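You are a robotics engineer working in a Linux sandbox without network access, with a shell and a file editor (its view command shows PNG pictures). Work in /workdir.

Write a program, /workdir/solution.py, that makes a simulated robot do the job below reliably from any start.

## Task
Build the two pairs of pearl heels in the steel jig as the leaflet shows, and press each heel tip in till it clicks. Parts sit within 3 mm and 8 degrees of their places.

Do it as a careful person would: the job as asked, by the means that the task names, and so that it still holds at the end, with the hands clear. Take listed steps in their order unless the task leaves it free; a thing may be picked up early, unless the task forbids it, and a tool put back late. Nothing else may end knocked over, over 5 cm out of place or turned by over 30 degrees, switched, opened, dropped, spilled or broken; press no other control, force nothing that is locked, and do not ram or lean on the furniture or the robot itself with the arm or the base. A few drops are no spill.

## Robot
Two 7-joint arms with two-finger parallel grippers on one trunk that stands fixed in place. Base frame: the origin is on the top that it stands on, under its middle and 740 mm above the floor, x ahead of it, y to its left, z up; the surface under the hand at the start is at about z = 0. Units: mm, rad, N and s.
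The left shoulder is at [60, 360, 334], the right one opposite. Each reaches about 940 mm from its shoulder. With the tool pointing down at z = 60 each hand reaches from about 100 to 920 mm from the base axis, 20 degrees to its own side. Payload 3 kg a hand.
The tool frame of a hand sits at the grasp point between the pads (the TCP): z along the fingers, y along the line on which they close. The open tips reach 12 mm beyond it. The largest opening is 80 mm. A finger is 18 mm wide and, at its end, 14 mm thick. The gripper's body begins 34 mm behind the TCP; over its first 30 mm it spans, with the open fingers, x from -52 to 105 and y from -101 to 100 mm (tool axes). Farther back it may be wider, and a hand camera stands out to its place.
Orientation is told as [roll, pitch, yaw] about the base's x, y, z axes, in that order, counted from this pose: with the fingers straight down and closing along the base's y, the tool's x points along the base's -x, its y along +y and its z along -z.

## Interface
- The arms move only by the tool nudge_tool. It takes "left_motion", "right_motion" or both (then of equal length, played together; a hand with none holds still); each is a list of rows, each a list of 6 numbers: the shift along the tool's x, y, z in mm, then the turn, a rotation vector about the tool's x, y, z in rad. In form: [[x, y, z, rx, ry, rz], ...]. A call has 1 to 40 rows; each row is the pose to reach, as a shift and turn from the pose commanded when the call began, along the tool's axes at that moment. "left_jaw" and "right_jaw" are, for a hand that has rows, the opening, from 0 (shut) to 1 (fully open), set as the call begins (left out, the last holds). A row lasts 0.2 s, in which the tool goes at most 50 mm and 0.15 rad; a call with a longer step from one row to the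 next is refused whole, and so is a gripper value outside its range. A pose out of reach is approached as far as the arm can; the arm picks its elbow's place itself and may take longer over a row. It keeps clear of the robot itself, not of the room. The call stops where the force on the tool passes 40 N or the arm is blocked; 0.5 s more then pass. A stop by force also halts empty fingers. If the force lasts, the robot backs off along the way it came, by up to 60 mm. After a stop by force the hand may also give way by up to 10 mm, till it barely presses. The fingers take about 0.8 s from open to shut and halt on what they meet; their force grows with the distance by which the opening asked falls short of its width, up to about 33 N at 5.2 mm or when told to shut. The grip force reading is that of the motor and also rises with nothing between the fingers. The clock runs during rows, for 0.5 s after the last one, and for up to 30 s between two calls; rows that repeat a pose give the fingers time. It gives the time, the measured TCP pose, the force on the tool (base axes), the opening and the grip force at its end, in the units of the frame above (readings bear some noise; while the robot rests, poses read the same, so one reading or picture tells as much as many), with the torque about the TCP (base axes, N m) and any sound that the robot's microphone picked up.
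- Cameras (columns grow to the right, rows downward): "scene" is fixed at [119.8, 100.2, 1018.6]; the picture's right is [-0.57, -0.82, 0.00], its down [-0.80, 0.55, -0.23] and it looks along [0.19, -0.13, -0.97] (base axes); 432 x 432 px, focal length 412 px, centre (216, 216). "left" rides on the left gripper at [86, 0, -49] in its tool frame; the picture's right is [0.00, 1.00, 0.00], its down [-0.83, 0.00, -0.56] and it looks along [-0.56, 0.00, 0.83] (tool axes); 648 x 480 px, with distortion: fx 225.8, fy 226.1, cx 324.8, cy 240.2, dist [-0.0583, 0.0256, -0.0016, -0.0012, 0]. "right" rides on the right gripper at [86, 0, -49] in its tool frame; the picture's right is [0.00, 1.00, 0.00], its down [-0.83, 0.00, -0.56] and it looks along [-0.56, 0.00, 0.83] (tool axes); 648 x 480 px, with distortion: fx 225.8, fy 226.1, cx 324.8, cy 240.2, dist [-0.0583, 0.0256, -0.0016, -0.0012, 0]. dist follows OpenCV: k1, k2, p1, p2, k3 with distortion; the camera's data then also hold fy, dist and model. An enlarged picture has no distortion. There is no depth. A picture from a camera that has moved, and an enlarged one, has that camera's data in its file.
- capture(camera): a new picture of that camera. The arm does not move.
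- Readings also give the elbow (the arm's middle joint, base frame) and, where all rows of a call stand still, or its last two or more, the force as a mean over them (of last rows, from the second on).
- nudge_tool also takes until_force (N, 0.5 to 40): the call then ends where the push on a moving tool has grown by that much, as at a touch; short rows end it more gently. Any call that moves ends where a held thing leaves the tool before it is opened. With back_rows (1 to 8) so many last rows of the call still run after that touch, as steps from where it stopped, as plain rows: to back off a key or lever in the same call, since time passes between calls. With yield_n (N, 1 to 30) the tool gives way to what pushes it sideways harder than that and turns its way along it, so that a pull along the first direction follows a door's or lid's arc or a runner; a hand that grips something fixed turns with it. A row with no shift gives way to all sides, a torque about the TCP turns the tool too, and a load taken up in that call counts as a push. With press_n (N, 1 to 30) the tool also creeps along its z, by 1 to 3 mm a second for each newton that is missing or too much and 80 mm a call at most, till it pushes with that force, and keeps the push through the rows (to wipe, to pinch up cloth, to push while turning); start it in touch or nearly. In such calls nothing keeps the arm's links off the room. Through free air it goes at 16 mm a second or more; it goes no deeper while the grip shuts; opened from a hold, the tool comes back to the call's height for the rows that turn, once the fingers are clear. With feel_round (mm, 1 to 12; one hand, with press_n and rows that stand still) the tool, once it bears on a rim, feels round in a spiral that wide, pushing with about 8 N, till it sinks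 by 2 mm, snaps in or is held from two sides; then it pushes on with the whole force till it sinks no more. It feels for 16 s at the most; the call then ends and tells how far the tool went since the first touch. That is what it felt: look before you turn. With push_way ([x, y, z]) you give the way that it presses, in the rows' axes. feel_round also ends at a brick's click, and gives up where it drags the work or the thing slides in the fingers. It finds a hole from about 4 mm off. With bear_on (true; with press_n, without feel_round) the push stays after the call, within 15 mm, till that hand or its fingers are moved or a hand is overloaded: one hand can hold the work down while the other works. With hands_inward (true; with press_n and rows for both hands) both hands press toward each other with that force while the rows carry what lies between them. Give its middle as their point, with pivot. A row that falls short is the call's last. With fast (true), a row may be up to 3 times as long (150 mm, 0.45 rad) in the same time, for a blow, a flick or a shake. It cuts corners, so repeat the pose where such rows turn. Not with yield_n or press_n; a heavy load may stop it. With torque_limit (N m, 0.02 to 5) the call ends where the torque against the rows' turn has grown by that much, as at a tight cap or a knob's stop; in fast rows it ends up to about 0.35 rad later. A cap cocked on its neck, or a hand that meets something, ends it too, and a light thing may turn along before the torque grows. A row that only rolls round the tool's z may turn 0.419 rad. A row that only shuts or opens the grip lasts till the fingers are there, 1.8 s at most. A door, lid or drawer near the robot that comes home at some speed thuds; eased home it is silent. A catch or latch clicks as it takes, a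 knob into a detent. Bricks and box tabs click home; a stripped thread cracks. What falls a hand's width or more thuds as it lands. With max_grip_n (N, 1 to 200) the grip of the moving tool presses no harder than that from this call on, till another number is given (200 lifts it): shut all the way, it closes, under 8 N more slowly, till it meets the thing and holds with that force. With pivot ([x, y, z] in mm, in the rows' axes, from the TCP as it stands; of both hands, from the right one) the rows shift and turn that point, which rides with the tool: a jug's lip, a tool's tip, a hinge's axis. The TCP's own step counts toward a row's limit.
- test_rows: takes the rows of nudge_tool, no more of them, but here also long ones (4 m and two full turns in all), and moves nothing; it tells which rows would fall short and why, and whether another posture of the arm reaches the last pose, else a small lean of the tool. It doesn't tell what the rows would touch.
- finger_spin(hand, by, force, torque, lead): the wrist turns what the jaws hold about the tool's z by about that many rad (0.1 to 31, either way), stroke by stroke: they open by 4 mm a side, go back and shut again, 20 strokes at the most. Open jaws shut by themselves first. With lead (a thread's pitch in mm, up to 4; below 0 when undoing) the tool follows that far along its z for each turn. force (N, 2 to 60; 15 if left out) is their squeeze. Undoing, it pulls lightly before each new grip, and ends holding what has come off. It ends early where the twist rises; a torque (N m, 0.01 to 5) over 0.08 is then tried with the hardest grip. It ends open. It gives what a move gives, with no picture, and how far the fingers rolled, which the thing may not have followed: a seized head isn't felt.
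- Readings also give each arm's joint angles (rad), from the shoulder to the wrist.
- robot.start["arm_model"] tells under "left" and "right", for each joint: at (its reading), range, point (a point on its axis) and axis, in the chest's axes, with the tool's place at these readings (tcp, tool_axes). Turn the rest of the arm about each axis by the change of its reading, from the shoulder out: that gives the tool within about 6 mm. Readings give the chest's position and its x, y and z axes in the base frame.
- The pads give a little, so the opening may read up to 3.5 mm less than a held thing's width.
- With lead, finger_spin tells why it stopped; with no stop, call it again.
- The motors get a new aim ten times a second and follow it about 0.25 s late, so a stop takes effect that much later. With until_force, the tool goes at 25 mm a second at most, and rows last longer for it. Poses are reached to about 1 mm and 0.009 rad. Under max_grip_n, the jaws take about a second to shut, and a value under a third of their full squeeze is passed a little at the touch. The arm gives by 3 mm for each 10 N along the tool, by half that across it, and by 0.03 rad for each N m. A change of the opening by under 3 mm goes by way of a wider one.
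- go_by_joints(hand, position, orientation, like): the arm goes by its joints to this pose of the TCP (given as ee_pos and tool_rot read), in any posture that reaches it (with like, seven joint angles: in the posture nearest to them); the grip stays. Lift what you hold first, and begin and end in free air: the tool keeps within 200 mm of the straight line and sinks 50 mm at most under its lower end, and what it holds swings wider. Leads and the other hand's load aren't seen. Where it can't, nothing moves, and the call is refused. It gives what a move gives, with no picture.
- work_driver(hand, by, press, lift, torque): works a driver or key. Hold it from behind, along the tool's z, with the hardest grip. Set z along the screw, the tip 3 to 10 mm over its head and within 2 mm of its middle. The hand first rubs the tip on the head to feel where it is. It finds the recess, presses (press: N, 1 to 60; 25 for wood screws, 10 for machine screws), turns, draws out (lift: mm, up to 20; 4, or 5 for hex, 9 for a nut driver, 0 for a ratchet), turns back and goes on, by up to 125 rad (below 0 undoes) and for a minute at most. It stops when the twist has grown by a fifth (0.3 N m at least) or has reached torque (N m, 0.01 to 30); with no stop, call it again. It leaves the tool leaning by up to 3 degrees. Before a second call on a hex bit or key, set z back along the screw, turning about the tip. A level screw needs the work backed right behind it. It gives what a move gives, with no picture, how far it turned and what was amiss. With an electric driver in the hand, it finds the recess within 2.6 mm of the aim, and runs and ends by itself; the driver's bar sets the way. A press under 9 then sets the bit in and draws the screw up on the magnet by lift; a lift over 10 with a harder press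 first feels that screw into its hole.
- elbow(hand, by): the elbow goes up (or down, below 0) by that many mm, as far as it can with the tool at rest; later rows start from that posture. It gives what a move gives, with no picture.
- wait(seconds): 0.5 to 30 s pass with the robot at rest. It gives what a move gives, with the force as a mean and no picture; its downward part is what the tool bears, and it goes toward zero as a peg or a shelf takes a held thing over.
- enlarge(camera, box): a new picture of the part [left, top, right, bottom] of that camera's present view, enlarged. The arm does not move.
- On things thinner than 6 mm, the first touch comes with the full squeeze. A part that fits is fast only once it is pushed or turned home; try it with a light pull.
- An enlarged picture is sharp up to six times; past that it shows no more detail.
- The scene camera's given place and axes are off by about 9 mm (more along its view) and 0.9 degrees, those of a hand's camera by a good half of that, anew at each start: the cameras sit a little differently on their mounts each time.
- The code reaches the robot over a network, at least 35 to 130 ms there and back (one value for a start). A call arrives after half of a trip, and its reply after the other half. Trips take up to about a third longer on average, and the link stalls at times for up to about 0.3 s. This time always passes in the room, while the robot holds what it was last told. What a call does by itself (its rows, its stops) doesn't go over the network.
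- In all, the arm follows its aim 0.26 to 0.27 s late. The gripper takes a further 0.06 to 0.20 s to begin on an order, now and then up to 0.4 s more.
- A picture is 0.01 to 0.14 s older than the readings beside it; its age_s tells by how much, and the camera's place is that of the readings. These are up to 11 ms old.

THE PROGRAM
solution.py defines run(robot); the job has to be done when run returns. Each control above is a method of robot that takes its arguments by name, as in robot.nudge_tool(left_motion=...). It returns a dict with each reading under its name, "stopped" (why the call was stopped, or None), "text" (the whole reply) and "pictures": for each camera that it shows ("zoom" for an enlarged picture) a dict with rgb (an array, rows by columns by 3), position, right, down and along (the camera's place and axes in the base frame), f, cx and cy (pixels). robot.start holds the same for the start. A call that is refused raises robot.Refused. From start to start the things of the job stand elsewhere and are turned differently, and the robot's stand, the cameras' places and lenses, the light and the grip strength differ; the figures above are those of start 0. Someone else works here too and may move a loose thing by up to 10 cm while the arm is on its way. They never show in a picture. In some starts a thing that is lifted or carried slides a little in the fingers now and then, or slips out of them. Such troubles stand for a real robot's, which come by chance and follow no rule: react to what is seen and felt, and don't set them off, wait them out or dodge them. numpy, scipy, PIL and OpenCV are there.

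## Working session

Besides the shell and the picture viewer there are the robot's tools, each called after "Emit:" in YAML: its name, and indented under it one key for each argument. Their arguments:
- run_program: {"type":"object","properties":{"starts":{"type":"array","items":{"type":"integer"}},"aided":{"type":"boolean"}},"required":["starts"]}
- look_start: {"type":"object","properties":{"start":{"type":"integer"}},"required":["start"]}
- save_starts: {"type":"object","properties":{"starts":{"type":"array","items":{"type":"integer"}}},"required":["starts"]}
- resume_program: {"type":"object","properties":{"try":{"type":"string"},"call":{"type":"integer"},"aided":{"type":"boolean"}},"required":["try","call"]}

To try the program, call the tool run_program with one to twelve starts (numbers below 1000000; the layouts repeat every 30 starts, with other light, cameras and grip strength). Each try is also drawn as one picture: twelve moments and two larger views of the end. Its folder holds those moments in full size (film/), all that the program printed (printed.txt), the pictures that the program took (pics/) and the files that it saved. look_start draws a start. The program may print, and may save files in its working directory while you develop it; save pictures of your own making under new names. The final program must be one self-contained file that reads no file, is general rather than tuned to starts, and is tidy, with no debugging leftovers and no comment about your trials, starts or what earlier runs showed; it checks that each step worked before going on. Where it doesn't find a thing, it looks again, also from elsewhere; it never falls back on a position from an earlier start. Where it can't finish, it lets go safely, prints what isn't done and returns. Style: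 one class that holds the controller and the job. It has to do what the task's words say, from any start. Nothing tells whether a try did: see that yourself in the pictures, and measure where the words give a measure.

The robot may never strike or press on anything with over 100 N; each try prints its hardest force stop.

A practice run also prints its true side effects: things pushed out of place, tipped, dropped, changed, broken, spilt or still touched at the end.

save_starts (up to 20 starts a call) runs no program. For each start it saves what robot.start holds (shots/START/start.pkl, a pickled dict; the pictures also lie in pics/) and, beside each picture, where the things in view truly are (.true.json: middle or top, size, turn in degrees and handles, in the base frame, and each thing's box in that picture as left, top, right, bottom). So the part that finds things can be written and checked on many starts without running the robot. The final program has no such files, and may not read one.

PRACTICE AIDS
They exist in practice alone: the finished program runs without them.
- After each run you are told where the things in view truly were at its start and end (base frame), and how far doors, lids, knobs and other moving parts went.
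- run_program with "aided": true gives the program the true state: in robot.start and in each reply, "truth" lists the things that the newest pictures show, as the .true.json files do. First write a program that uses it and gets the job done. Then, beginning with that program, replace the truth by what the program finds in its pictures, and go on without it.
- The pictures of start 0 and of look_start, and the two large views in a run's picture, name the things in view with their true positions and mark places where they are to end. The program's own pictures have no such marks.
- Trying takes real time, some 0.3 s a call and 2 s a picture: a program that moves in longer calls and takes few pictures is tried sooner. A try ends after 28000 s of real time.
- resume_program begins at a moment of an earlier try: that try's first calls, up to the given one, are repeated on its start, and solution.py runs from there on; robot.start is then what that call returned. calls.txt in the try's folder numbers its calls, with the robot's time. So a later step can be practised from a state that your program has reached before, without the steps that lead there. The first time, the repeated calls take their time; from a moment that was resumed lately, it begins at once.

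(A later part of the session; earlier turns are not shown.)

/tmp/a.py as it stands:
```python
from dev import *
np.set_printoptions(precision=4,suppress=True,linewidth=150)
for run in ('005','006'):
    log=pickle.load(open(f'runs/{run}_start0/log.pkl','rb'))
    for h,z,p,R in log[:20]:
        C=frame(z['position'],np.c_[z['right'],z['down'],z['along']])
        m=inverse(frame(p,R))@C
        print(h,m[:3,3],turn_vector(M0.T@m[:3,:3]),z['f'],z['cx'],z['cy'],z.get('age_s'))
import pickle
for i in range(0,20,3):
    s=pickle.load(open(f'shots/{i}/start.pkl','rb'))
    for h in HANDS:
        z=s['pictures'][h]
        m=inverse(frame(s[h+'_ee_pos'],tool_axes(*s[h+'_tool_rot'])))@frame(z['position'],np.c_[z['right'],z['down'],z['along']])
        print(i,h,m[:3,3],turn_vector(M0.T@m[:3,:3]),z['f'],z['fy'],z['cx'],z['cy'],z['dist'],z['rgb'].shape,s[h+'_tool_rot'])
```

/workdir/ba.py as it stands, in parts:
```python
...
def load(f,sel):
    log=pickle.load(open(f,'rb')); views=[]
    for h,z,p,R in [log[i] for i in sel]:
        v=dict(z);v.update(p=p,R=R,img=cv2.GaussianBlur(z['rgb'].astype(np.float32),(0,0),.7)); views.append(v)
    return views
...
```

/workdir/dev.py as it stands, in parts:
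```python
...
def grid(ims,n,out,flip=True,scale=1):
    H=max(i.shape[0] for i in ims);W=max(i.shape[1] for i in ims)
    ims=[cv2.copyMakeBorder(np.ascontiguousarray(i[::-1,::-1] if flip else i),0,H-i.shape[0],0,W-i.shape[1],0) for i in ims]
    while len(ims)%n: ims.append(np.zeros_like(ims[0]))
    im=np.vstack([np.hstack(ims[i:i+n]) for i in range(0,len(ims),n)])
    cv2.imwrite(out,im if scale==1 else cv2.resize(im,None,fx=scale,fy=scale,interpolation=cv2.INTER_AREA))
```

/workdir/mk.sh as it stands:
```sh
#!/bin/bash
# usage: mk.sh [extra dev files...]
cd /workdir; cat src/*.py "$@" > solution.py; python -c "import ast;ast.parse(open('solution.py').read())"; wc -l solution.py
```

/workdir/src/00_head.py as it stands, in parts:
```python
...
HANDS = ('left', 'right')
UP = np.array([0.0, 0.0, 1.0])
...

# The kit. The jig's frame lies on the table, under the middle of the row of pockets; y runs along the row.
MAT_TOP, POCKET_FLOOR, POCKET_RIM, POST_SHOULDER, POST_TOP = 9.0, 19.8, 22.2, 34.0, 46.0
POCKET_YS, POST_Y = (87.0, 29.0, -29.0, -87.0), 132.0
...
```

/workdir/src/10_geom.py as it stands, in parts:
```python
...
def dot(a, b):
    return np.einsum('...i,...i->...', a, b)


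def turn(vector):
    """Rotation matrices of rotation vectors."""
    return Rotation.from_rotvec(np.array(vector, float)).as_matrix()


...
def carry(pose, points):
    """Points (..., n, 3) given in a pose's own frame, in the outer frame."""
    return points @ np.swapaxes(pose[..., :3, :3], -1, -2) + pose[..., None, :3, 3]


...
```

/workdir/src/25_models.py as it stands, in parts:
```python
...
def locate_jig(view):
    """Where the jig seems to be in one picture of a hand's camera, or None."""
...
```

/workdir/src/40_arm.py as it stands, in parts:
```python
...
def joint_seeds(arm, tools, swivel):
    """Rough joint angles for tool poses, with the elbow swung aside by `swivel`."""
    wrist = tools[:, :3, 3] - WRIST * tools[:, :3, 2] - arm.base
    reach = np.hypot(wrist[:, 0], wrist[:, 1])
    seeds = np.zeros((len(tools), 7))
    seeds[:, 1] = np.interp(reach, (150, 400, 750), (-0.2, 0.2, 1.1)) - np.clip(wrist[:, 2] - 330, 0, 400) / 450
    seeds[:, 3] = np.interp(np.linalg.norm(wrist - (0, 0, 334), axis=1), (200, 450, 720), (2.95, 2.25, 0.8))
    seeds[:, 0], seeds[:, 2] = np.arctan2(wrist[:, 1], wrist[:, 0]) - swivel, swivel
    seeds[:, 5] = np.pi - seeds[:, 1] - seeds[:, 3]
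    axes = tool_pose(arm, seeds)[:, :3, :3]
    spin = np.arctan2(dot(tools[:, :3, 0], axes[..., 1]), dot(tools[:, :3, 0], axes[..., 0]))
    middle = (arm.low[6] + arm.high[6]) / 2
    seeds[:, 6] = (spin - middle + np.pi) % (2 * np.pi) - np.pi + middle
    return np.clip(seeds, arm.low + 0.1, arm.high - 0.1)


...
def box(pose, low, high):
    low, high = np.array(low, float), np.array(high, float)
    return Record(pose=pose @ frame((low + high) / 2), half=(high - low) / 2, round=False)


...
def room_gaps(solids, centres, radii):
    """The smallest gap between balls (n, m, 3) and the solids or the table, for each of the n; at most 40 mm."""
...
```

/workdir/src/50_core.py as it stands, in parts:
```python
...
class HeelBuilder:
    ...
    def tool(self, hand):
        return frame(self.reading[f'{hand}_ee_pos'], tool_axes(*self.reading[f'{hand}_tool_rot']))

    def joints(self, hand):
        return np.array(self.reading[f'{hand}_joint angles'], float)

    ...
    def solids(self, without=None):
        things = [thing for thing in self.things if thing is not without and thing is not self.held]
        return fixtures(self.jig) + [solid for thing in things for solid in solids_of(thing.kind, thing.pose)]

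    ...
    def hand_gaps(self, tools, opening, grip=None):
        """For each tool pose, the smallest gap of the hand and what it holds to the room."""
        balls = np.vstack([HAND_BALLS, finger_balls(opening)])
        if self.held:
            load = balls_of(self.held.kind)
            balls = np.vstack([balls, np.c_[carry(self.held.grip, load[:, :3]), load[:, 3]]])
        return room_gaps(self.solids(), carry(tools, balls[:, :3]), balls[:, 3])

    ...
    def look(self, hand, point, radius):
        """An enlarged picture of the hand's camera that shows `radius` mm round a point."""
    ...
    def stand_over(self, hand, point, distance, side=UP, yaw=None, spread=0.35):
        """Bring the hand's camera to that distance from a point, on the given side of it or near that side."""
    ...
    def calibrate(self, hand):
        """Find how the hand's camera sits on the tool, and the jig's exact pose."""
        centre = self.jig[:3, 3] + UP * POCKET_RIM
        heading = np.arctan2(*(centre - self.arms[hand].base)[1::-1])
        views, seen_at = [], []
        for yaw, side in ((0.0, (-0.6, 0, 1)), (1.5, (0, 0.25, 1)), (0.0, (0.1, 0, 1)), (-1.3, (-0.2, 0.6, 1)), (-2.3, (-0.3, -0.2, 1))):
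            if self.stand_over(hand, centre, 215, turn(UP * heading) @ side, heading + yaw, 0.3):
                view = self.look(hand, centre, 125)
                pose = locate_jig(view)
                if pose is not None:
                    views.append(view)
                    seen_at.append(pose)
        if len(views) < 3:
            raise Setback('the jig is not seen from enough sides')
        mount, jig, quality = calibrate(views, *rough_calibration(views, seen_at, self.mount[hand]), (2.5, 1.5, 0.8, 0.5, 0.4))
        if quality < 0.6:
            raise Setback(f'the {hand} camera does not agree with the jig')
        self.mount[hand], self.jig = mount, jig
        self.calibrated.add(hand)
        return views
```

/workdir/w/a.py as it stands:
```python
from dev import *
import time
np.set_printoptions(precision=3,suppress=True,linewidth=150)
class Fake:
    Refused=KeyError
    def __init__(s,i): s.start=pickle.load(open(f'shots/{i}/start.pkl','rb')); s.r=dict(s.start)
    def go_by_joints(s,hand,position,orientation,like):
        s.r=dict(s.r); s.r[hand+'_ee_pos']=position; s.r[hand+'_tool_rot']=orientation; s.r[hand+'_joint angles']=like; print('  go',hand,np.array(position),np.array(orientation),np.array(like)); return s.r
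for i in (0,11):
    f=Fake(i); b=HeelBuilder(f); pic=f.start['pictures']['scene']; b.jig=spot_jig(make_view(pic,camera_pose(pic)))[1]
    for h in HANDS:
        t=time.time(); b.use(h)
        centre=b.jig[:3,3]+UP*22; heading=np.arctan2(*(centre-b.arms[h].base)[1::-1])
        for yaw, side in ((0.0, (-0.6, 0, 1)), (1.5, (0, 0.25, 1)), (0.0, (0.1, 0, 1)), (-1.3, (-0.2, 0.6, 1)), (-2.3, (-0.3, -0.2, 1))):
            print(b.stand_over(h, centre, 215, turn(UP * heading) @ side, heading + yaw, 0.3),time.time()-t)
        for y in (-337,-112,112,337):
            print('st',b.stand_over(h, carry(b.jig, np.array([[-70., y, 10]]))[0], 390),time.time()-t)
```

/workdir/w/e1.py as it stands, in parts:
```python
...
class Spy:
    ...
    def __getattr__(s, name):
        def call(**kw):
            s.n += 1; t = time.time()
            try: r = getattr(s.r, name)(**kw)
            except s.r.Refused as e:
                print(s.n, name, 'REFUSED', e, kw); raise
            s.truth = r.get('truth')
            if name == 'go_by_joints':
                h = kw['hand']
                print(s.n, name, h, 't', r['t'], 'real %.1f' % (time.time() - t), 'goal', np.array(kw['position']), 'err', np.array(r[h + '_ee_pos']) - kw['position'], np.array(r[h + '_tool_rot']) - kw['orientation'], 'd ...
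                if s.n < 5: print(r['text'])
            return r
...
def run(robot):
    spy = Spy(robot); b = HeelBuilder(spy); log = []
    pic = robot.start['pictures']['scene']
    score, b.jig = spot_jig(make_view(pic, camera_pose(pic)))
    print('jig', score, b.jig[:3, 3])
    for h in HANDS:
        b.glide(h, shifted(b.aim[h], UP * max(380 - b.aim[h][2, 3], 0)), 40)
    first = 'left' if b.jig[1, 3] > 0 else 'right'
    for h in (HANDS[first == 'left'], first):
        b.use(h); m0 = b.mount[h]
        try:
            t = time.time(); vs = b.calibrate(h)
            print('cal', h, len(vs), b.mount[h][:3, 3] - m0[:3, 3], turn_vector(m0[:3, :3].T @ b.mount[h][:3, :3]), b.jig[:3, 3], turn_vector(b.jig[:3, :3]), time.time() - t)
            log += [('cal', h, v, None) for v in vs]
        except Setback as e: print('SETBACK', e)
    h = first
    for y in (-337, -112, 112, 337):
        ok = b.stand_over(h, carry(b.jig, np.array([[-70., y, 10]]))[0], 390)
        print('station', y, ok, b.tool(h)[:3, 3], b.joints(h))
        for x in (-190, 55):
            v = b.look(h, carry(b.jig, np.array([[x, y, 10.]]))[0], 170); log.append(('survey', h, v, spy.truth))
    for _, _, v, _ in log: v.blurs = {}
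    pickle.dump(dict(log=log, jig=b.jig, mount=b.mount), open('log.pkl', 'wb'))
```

```bash
cd /workdir && python - <<'E'
s=open('src/40_arm.py').read()
s=s.replace("seeds[:, 0], seeds[:, 2] = np.arctan2(wrist[:, 1], wrist[:, 0]) - swivel, swivel","seeds[:, 0], seeds[:, 2] = arm.yaw_sign * np.arctan2(wrist[:, 1], wrist[:, 0]) - swivel, swivel")
s=s.replace("spin = np.arctan2(dot(tools[:, :3, 0], axes[..., 1]), dot(tools[:, :3, 0], axes[..., 0]))","spin = arm.yaw_sign * np.arctan2(dot(tools[:, :3, 0], axes[..., 1]), dot(tools[:, :3, 0], axes[..., 0]))")
open('src/40_arm.py','w').write(s)
s=open('src/50_core.py').read()
s=s.replace('''"""For each tool pose, the smallest gap of the hand and what it holds to the room."""''','''"""For each tool pose, the smallest gap of the hand and its load to the room and to wherever parts may lie."""''')
s=s.replace("return room_gaps(self.solids(), carry(tools, balls[:, :3]), balls[:, 3])","bench = box(self.jig, (-400, -540, 0), (200, 540, 70))\n        return room_gaps(self.solids() + [bench], carry(tools, balls[:, :3]), balls[:, 3])")
open('src/50_core.py','w').write(s)
E
./mk.sh w/e1.py; ./py w/a.py | head -24
```

```text
990 solution.py
  go right [ 230.144 -360.052  559.127] [ 0.     0.009 -0.   ] [ 0.   -1.1   0.    2.3   0.    1.95  0.  ]
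  go left [327.252  20.838 168.948] [-0.001 -0.14  -0.906] [ 0.903 -0.084  0.     2.714  0.003  0.373 -0.005]
True 0.14663314819335938
  go left [419.962  42.297 139.874] [-0.115  0.625  0.22 ] [0.306 0.317 0.256 2.204 0.502 1.069 0.478]
True 0.26576900482177734
  go left [396.027 -37.561 151.093] [ 0.033  0.496 -0.585] [0.802 0.436 0.04  1.914 0.076 1.281 0.21 ]
True 0.3436734676361084
  go left [362.308  17.667 167.611] [-0.12  -0.151 -1.949] [ 0.707  0.036  0.1    2.499  0.295  0.676 -1.388]
True 0.4760458469390869
  go left [247.964  -6.285 138.928] [ 0.111  0.637 -2.831] [ 1.509  0.015 -0.266  2.661 -1.165  0.692 -0.611]
True 0.7300488948822021
  go left [ 319.516 -300.419  320.427] [-0.001  0.401  0.523] [1.007 0.51  0.122 1.421 0.365 1.209 1.507]
st True 1.1296052932739258
  go left [ 298.581 -157.516  320.427] [-0.001  0.401 -1.047] [1.121 0.332 0.006 1.605 0.03  1.604 0.076]
st True 1.7877094745635986
  go left [298.581  66.484 320.427] [-0.001  0.401 -1.047] [ 0.914 -0.251  0.     2.331 -0.051  1.459 -0.117]
st True 2.4678335189819336
  go left [320.242 313.676 320.427] [-0.001  0.401 -0.524] [ 0.24  -0.638  0.013  2.658 -0.097  1.509 -0.25 ]
st True 3.1368935108184814
  go left [230.182 359.949 559.156] [ 0.     0.008 -0.   ] [ 0.   -1.1   0.    2.3   0.    1.95  0.  ]
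  go right [ 405.972 -188.727  392.721] [-0.001 -0.066  0.46 ] [ 0.461 -0.583 -0.     2.492 -0.001  1.166  0.001]
  go right [326.84   -9.03  170.531] [-0.001 -0.14   0.921] [ 0.921 -0.066 -0.     2.684 -0.003  0.383  0.003]
True 0.1071631908416748
  go right [282.388  77.195 141.376] [-0.115  0.625  2.047] [ 1.508  0.337 -0.25   2.168 -0.498  1.079 -0.492]
```

Emit:
run_program:
  starts: [0,11]
  aided: true

```text
start 0: the program ran to its end; ended at 58 s after 36 calls; force stops 0; side effects: none; picture: runs/007_start0/film.png
truly, at the start (base frame, mm): keeper plate middle [466.0, 4.0, 25.0], turned -90.0 degrees; pink heel block middle [182.0, 105.0, 39.0], turned -4.0 degrees; gold crystal ring middle [456.0, -176.0, 13.0], turned -65.0 degrees; white pearl middle [460.0, 362.0, 22.0], turned -112.0 degrees; pink heel block middle [316.0, -363.0, 39.0], turned -67.0 degrees; gold crystal ring middle [233.0, 319.0, 13.0], turned -46.0 degrees; white pearl middle [249.0, 136.0, 22.0], turned -73.0 degrees; silver heel block middle [270.0, -279.0, 43.0], turned -47.0 degrees; silver crystal ring middle [138.0, -12.0, 4.0], turned 174.0 degrees; grey pearl middle [372.0, -314.0, 22.0], turned 0.0 degrees; silver heel block middle [190.0, 285.0, 39.0], turned -3.0 degrees; silver crystal ring middle [411.0, -43.0, 13.0], turned -114.0 degrees; grey pearl middle [489.0, 272.0, 22.0], turned -122.0 degrees; heel tip middle [336.0, 327.0, 21.0], turned -26.0 degrees; heel tip middle [380.0, 307.0, 21.0], turned 134.0 degrees; heel tip middle [161.0, -210.0, 12.0], turned 9.0 degrees
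truly, at the end (base frame, mm): keeper plate middle [466.0, 4.0, 25.0], turned -90.0 degrees; pink heel block middle [182.0, 105.0, 39.0], turned -4.0 degrees; gold crystal ring middle [456.0, -176.0, 13.0], turned -65.0 degrees; white pearl middle [460.0, 362.0, 22.0], turned -112.0 degrees; pink heel block middle [316.0, -363.0, 39.0], turned -67.0 degrees; gold crystal ring middle [233.0, 319.0, 13.0], turned -46.0 degrees; white pearl middle [249.0, 136.0, 22.0], turned -73.0 degrees; silver heel block middle [270.0, -279.0, 43.0], turned -47.0 degrees; silver crystal ring middle [138.0, -12.0, 4.0], turned 174.0 degrees; grey pearl middle [372.0, -314.0, 22.0], turned 0.0 degrees; silver heel block middle [190.0, 285.0, 39.0], turned -3.0 degrees; silver crystal ring middle [411.0, -43.0, 13.0], turned -114.0 degrees; grey pearl middle [489.0, 272.0, 22.0], turned -122.0 degrees; heel tip middle [336.0, 327.0, 21.0], turned -26.0 degrees; heel tip middle [380.0, 307.0, 21.0], turned 134.0 degrees; heel tip middle [161.0, -210.0, 12.0], turned 9.0 degrees
5 -89.561 134.052] err [ 0.165  0.061 -0.352] [-0.003 -0.004 -0.003] dq [ 0.513  0.    -0.509 -0.001  0.003  0.006  0.003] None
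cal right 5 [-4.631  0.212  5.224] [-0.001  0.001  0.001] [350.997   4.121  -0.004] [ 0.    -0.    -0.002] 20.24397873878479
14 go_by_joints right t 25.9 real 1.8 goal [ 230.144 -360.052  559.127] err [-0.544 -0.148 -0.227] [ 0.002 -0.004  0.002] dq [ 0.    -0.003 -0.002  0.002  0.    -0.002 -0.002] None
15 go_by_joints left t 28.9 real 1.4 goal [339.959  18.745 169.145] err [-0.159  0.155 -0.845] [ 0.001  0.004 -0.001] dq [-0.061  0.001  0.065 -0.002  0.006  0.003 -0.004] None
17 go_by_joints left t 31.9 real 1.4 goal [432.228  42.028 140.07 ] err [ 0.272  0.072 -0.77 ] [ 0.003  0.003 -0.001] dq [-0.002  0.004  0.    -0.004 -0.003  0.004  0.002] None
19 go_by_joints left t 34.8 real 1.3 goal [409.872 -38.287 151.289] err [-0.072  0.387  0.011] [-0.002  0.    -0.   ] dq [-0.02  -0.     0.023  0.001 -0.007 -0.003  0.006] None
21 go_by_joints left t 39.0 real 1.9 goal [375.07   16.266 167.807] err [-0.27  -0.066  0.193] [ 0.001 -0.003 -0.   ] dq [-0.058 -0.001  0.058  0.002 -0.001 -0.002  0.001] None
23 go_by_joints left t 43.4 real 2.8 goal [252.764  -1.364 132.874] err [-0.564 -0.236  0.526] [-0.001  0.    -0.004] dq [-0.283 -0.004  0.284  0.001 -0.006  0.006 -0.001] None
cal left 5 [ 8.957 -4.083 -0.883] [ 0.006 -0.008 -0.002] [350.822   4.165   0.009] [-0.    -0.    -0.006] 20.92686653137207
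25 go_by_joints left t 48.5 real 2.5 goal [ 335.442 -293.603  316.602] err [0.158 0.203 0.098] [ 0.001  0.002 -0.   ] dq [ 0.001  0.001 -0.003 -0.004  0.002  0.002 -0.001] None
station -337 True [ 335.6 -293.4  316.7] [0.984 0.525 0.12  1.401 0.356 1.23  1.489]
28 go_by_joints left t 52.2 real 1.9 goal [ 319.032 -163.946  316.601] err [-0.432  0.046  0.399] [-0.005 -0.    -0.005] dq [ 0.002 -0.001 -0.002  0.001  0.003  0.001 -0.005] None
station -112 True [ 318.6 -163.9  317. ] [1.105 0.379 0.002 1.545 0.017 1.613 0.052]
31 go_by_joints left t 55.0 real 1.3 goal [320.285  60.051 316.601] err [ 0.015  0.149 -0.001] [-0.003 -0.001 -0.003] dq [ 0.001 -0.001 -0.001  0.     0.002 -0.001 -0.005] None
station 112 True [320.3  60.2 316.6] [ 0.892 -0.197 -0.003  2.286 -0.066  1.44  -0.14 ]
34 go_by_joints left t 57.9 real 1.3 goal [344.592 312.035 316.601] err [ 0.308  0.465 -0.401] [-0.001  0.002  0.   ] dq [-0.006  0.003  0.004 -0.001  0.003  0.001 -0.004] None
station 337 True [344.9 312.5 316.2] [ 0.225 -0.552  0.016  2.609 -0.106  1.466 -0.255]

start 11: the program ran to its end; ended at 59 s after 36 calls; force stops 0; side effects: none; picture: runs/007_start11/film.png
truly, at the start (base frame, mm): keeper plate middle [466.0, -396.0, 25.0], turned -90.0 degrees; pink heel block middle [457.0, -190.0, 39.0], turned 53.0 degrees; gold crystal ring middle [191.0, -424.0, 13.0], turned -4.0 degrees; white pearl middle [317.0, -8.0, 22.0], turned 89.0 degrees; pink heel block middle [327.0, -595.0, 39.0], turned 144.0 degrees; gold crystal ring middle [173.0, -60.0, 9.0], turned 144.0 degrees; white pearl middle [242.0, -516.0, 22.0], turned -157.0 degrees; silver heel block middle [243.0, -721.0, 39.0], turned 171.0 degrees; silver crystal ring middle [244.0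, -45.0, 13.0], turned -109.0 degrees; grey pearl middle [400.0, -765.0, 22.0], turned -145.0 degrees; silver heel block middle [85.0, -186.0, 30.0], turned 22.0 degrees; silver crystal ring middle [310.0, -725.0, 13.0], turned -42.0 degrees; grey pearl middle [187.0, -287.0, 22.0], turned -30.0 degrees; heel tip middle [226.0, -211.0, 21.0], turned 31.0 degrees; heel tip middle [266.0, -219.0, 21.0], turned -21.0 degrees; heel tip middle [160.0, -607.0, 12.0], turned 45.0 degrees
truly, at the end (base frame, mm): keeper plate middle [466.0, -396.0, 25.0], turned -90.0 degrees; pink heel block middle [457.0, -190.0, 39.0], turned 53.0 degrees; gold crystal ring middle [191.0, -424.0, 13.0], turned -4.0 degrees; white pearl middle [317.0, -8.0, 22.0], turned 89.0 degrees; pink heel block middle [327.0, -595.0, 39.0], turned 144.0 degrees; gold crystal ring middle [173.0, -60.0, 9.0], turned 144.0 degrees; white pearl middle [242.0, -516.0, 22.0], turned -157.0 degrees; silver heel block middle [243.0, -721.0, 39.0], turned 171.0 degrees; silver crystal ring middle [244.0, -45.0, 13.0], turned -109.0 degrees; grey pearl middle [400.0, -765.0, 22.0], turned -145.0 degrees; silver heel block middle [85.0, -186.0, 30.0], turned 22.0 degrees; silver crystal ring middle [310.0, -725.0, 13.0], turned -42.0 degrees; grey pearl middle [187.0, -287.0, 22.0], turned -30.0 degrees; heel tip middle [226.0, -211.0, 21.0], turned 31.0 degrees; heel tip middle [266.0, -219.0, 21.0], turned -21.0 degrees; heel tip middle [222.0, -557.0, 21.0], turned -26.0 degrees
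 -0.    -0.005] 17.60677671432495
13 go_by_joints left t 27.4 real 2.0 goal [526.99   93.736 460.115] err [-0.19   0.364  0.485] [-0.003 -0.     0.001] dq [-0.014  0.001  0.011 -0.002  0.005  0.003 -0.002] None
14 go_by_joints left t 29.7 real 1.3 goal [229.863 360.228 559.031] err [-0.263 -0.028  0.069] [ 0.002 -0.001  0.002] dq [ 0.    -0.003  0.     0.002 -0.002  0.     0.   ] None
15 go_by_joints right t 32.5 real 1.4 goal [ 374.699 -398.682  169.894] err [ 0.101 -0.218 -0.294] [0.001 0.002 0.004] dq [ 0.034  0.002 -0.039 -0.001 -0.018  0.     0.01 ] None
17 go_by_joints right t 35.8 real 1.7 goal [ 384.001 -311.42   141.301] err [-0.201  0.32  -0.101] [-0.     0.002 -0.001] dq [-0.063  0.003  0.065 -0.001  0.003 -0.    -0.001] None
19 go_by_joints right t 38.6 real 1.4 goal [ 423.574 -385.862  152.608] err [ 0.326 -0.038 -0.008] [0.002 0.001 0.001] dq [ 0.241  0.004 -0.239 -0.002  0.014  0.001 -0.013] None
21 go_by_joints right t 42.9 real 1.8 goal [ 390.017 -386.509  166.327] err [ 0.083 -0.591 -0.127] [ 0.003 -0.    -0.001] dq [ 0.034 -0.002 -0.038  0.001 -0.007 -0.004  0.006] None
23 go_by_joints right t 46.5 real 1.7 goal [ 298.512 -493.623  122.527] err [-0.512 -0.077 -0.227] [ 0.003  0.005 -0.001] dq [ 0.042  0.003 -0.045  0.001  0.    -0.001 -0.002] None
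cal right 5 [ 1.196 -3.043 -6.001] [-0.003 -0.007  0.011] [ 351.    -395.779   -0.   ] [-0.     0.    -0.002] 20.350022554397583
25 go_by_joints right t 50.2 real 1.8 goal [ 230.937 -765.498  315.68 ] err [-0.237 -0.602  0.32 ] [-0.001 -0.004 -0.003] dq [ 0.046 -0.003 -0.043  0.002 -0.014 -0.008  0.014] None
station -337 True [ 230.7 -766.1  316. ] [-1.269 -0.248 -0.044  2.391  0.415  1.134  1.107]
28 go_by_joints right t 52.7 real 1.1 goal [ 284.575 -566.742  315.68 ] err [ 0.025  0.442 -0.18 ] [-0.002 -0.001  0.003] dq [-0.002  0.001  0.004 -0.     0.001 -0.    -0.002] None
station -112 True [ 284.6 -566.3  315.5] [-0.873 -0.552 -0.023  2.623  0.243  1.391  0.595]
31 go_by_joints right t 56.2 real 1.6 goal [ 340.383 -279.786  315.68 ] err [-0.283  0.386 -0.18 ] [-0.004 -0.001  0.003] dq [ 0.003  0.001  0.     0.001 -0.003 -0.001  0.002] None
station 112 True [ 340.1 -279.4  315.5] [ 0.23  -0.531 -0.009  2.594  0.084  1.471  0.197]
34 go_by_joints right t 58.9 real 1.1 goal [340.901 -54.786 315.68 ] err [-0.101  0.486 -0.08 ] [-0.001 -0.004  0.001] dq [ 0.007 -0.001 -0.004  0.001 -0.003 -0.004  0.002] None
station 337 True [340.8 -54.3 315.6] [ 0.71  -0.204  0.002  2.313  0.267  1.346  0.609]
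```

```bash
cd /workdir && head -20 runs/007_start0/printed.txt | cut -c1-900; cat > w/a.py <<'E'
from dev import *
import sys
d=pickle.load(open(sys.argv[1]+'/log.pkl','rb'))
S=[v for k,h,v,t in d['log'] if k=='survey']
print([ (v.f,v.rgb.shape) for v in S])
grid([v.rgb[:,:,::-1] for v in S],3,'v/a.png',scale=.8)
E
./py w/a.py runs/007_start11
```

```text
jig 0.8675376 [338.   6.   0.]
3 go_by_joints left t 5.5 real 1.4 goal [230.182 359.949 559.156] err [-0.182  0.151  0.044] [-0.    -0.005  0.   ] dq [ 0.009 -0.003 -0.003  0.002 -0.003 -0.004  0.007] None
t: 5.5
left_ee_pos: [230.0, 360.1, 559.2]
left_tool_rot: [0.0, 0.003, 0.0]
left_contact_force: [0.7, -0.5, -0.3]
left_moment: [-0.05, 0.01, -0.05]
left_width: 80.0
left_finger_force: 0.0
left_joint angles: [0.009, -1.103, -0.003, 2.302, -0.003, 1.946, 0.007]
left_elbow: [-181.6, 362.3, 551.3]
right_ee_pos: [562.3, -221.6, 378.3]
right_tool_rot: [0.0, 0.0, 0.0]
right_contact_force: [0.4, 0.6, -0.7]
right_moment: [-0.02, 0.01, 0.02]
right_width: 80.0
right_finger_force: 0.1
right_joint angles: [0.188, -0.112, 0.079, 2.077, 0.009, 1.175, 0.262]
right_elbow: [103.0, -345.5, 656.3]
chest position: [-0.0, 0.0, 334.0]
[(547.3, (481, 648, 3)), (433.9, (481, 648, 3)), (491.4, (481, 648, 3)), (487.5, (481, 648, 3)), (431.6, (481, 648, 3)), (555.1, (481, 648, 3)), (431.6, (481, 648, 3)), (555.1, (481, 648, 3))]
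```

View /workdir/v/a.png

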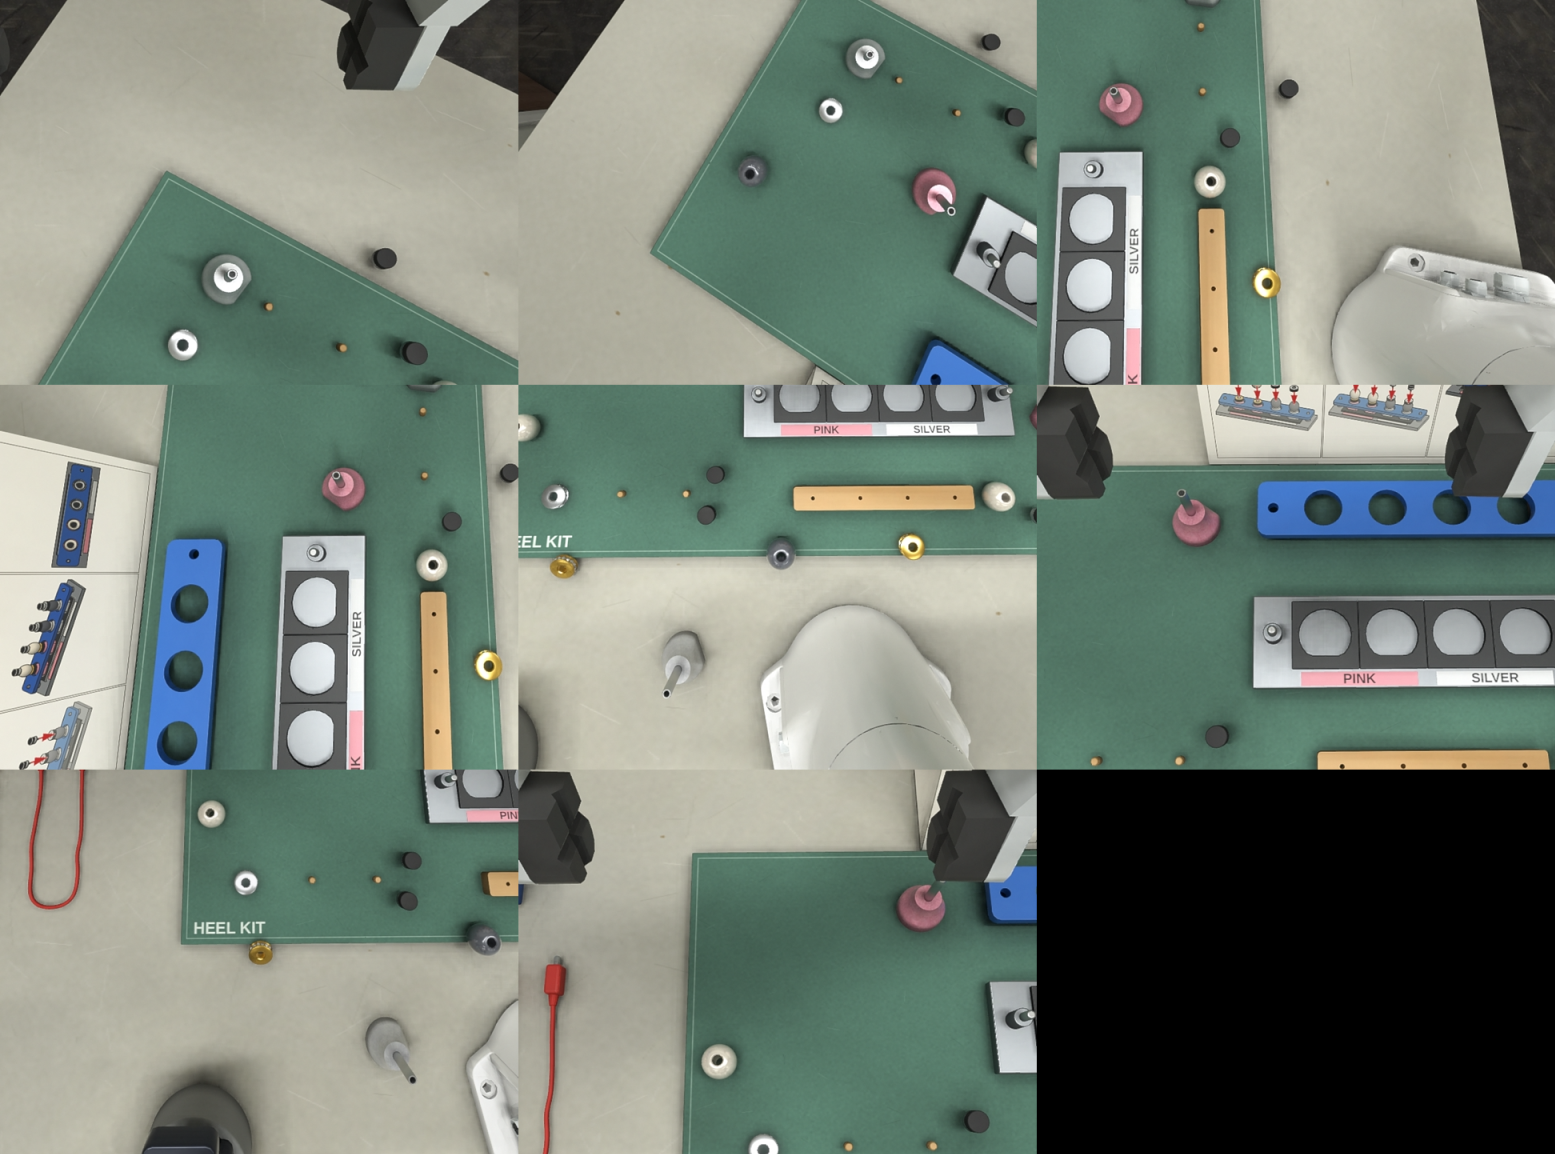

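```bash
cd /workdir && python - <<'E'
s=open('src/50_core.py').read()
old=s[s.index("        centre = self.jig[:3, 3] + UP * POCKET_RIM\n"):s.index("                pose = locate_jig(view)")]
new='''        heading = np.arctan2(*(self.jig[:3, 3] - self.arms[hand].base)[1::-1])
        views, seen_at = [], []
        for y, yaw, side in CALIBRATION_VIEWS:
            point = carry(self.jig, np.array([(0, y, POCKET_RIM)]))[0]
            if self.stand_over(hand, point, 200, turn(UP * heading) @ side, heading + yaw, 0.3):
                view = self.look(hand, point * 0.4 + (self.jig[:3, 3] + UP * POCKET_RIM) * 0.6, 125)
'''
s=s.replace(old,new)
open('src/50_core.py','w').write(s)
s=open('src/00_head.py').read()
s=s.replace("\n# The kit.","""# Where along the jig the camera aims, the hand's yaw from the arm's heading, and the side that it looks from.
CALIBRATION_VIEWS = ((0, 0.0, (-0.6, 0, 1)), (90, 1.5, (0, 0.2, 1)), (-90, 1.0, (-0.2, 0, 1)),
                     (90, -0.5, (0.1, 0, 1)), (-90, -1.4, (0, 0.2, 1)), (0, -2.3, (-0.3, -0.2, 1)))

# The kit.""")
open('src/00_head.py','w').write(s)
s=open('w/e1.py').read()
a=s.index("    for y in (-337"); b=s.index("    for _, _, v, _ in log")
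s=s[:a]+'''    for k, y in enumerate((-337, -112, 112, 337)):
        for x in (-190, 55)[::1 - 2 * (k % 2)]:
            p = carry(b.jig, np.array([[x, y, 10.]]))[0]
            ok = b.stand_over(h, p, 360)
            print('station', x, y, ok, b.tool(h)[:3, 3], b.joints(h))
            v = b.look(h, p, 170); log.append(('survey', h, v, spy.truth))
'''+s[b:]
s=s.replace("for h in (HANDS[first == 'left'], first):","for h in (first,):")
s=s.replace("            if name == 'go_by_joints':","            if name == 'go_by_joints' and r['stopped']:")
open('w/e1.py','w').write(s)
E
./mk.sh w/e1.py
```

```text
994 solution.py
```

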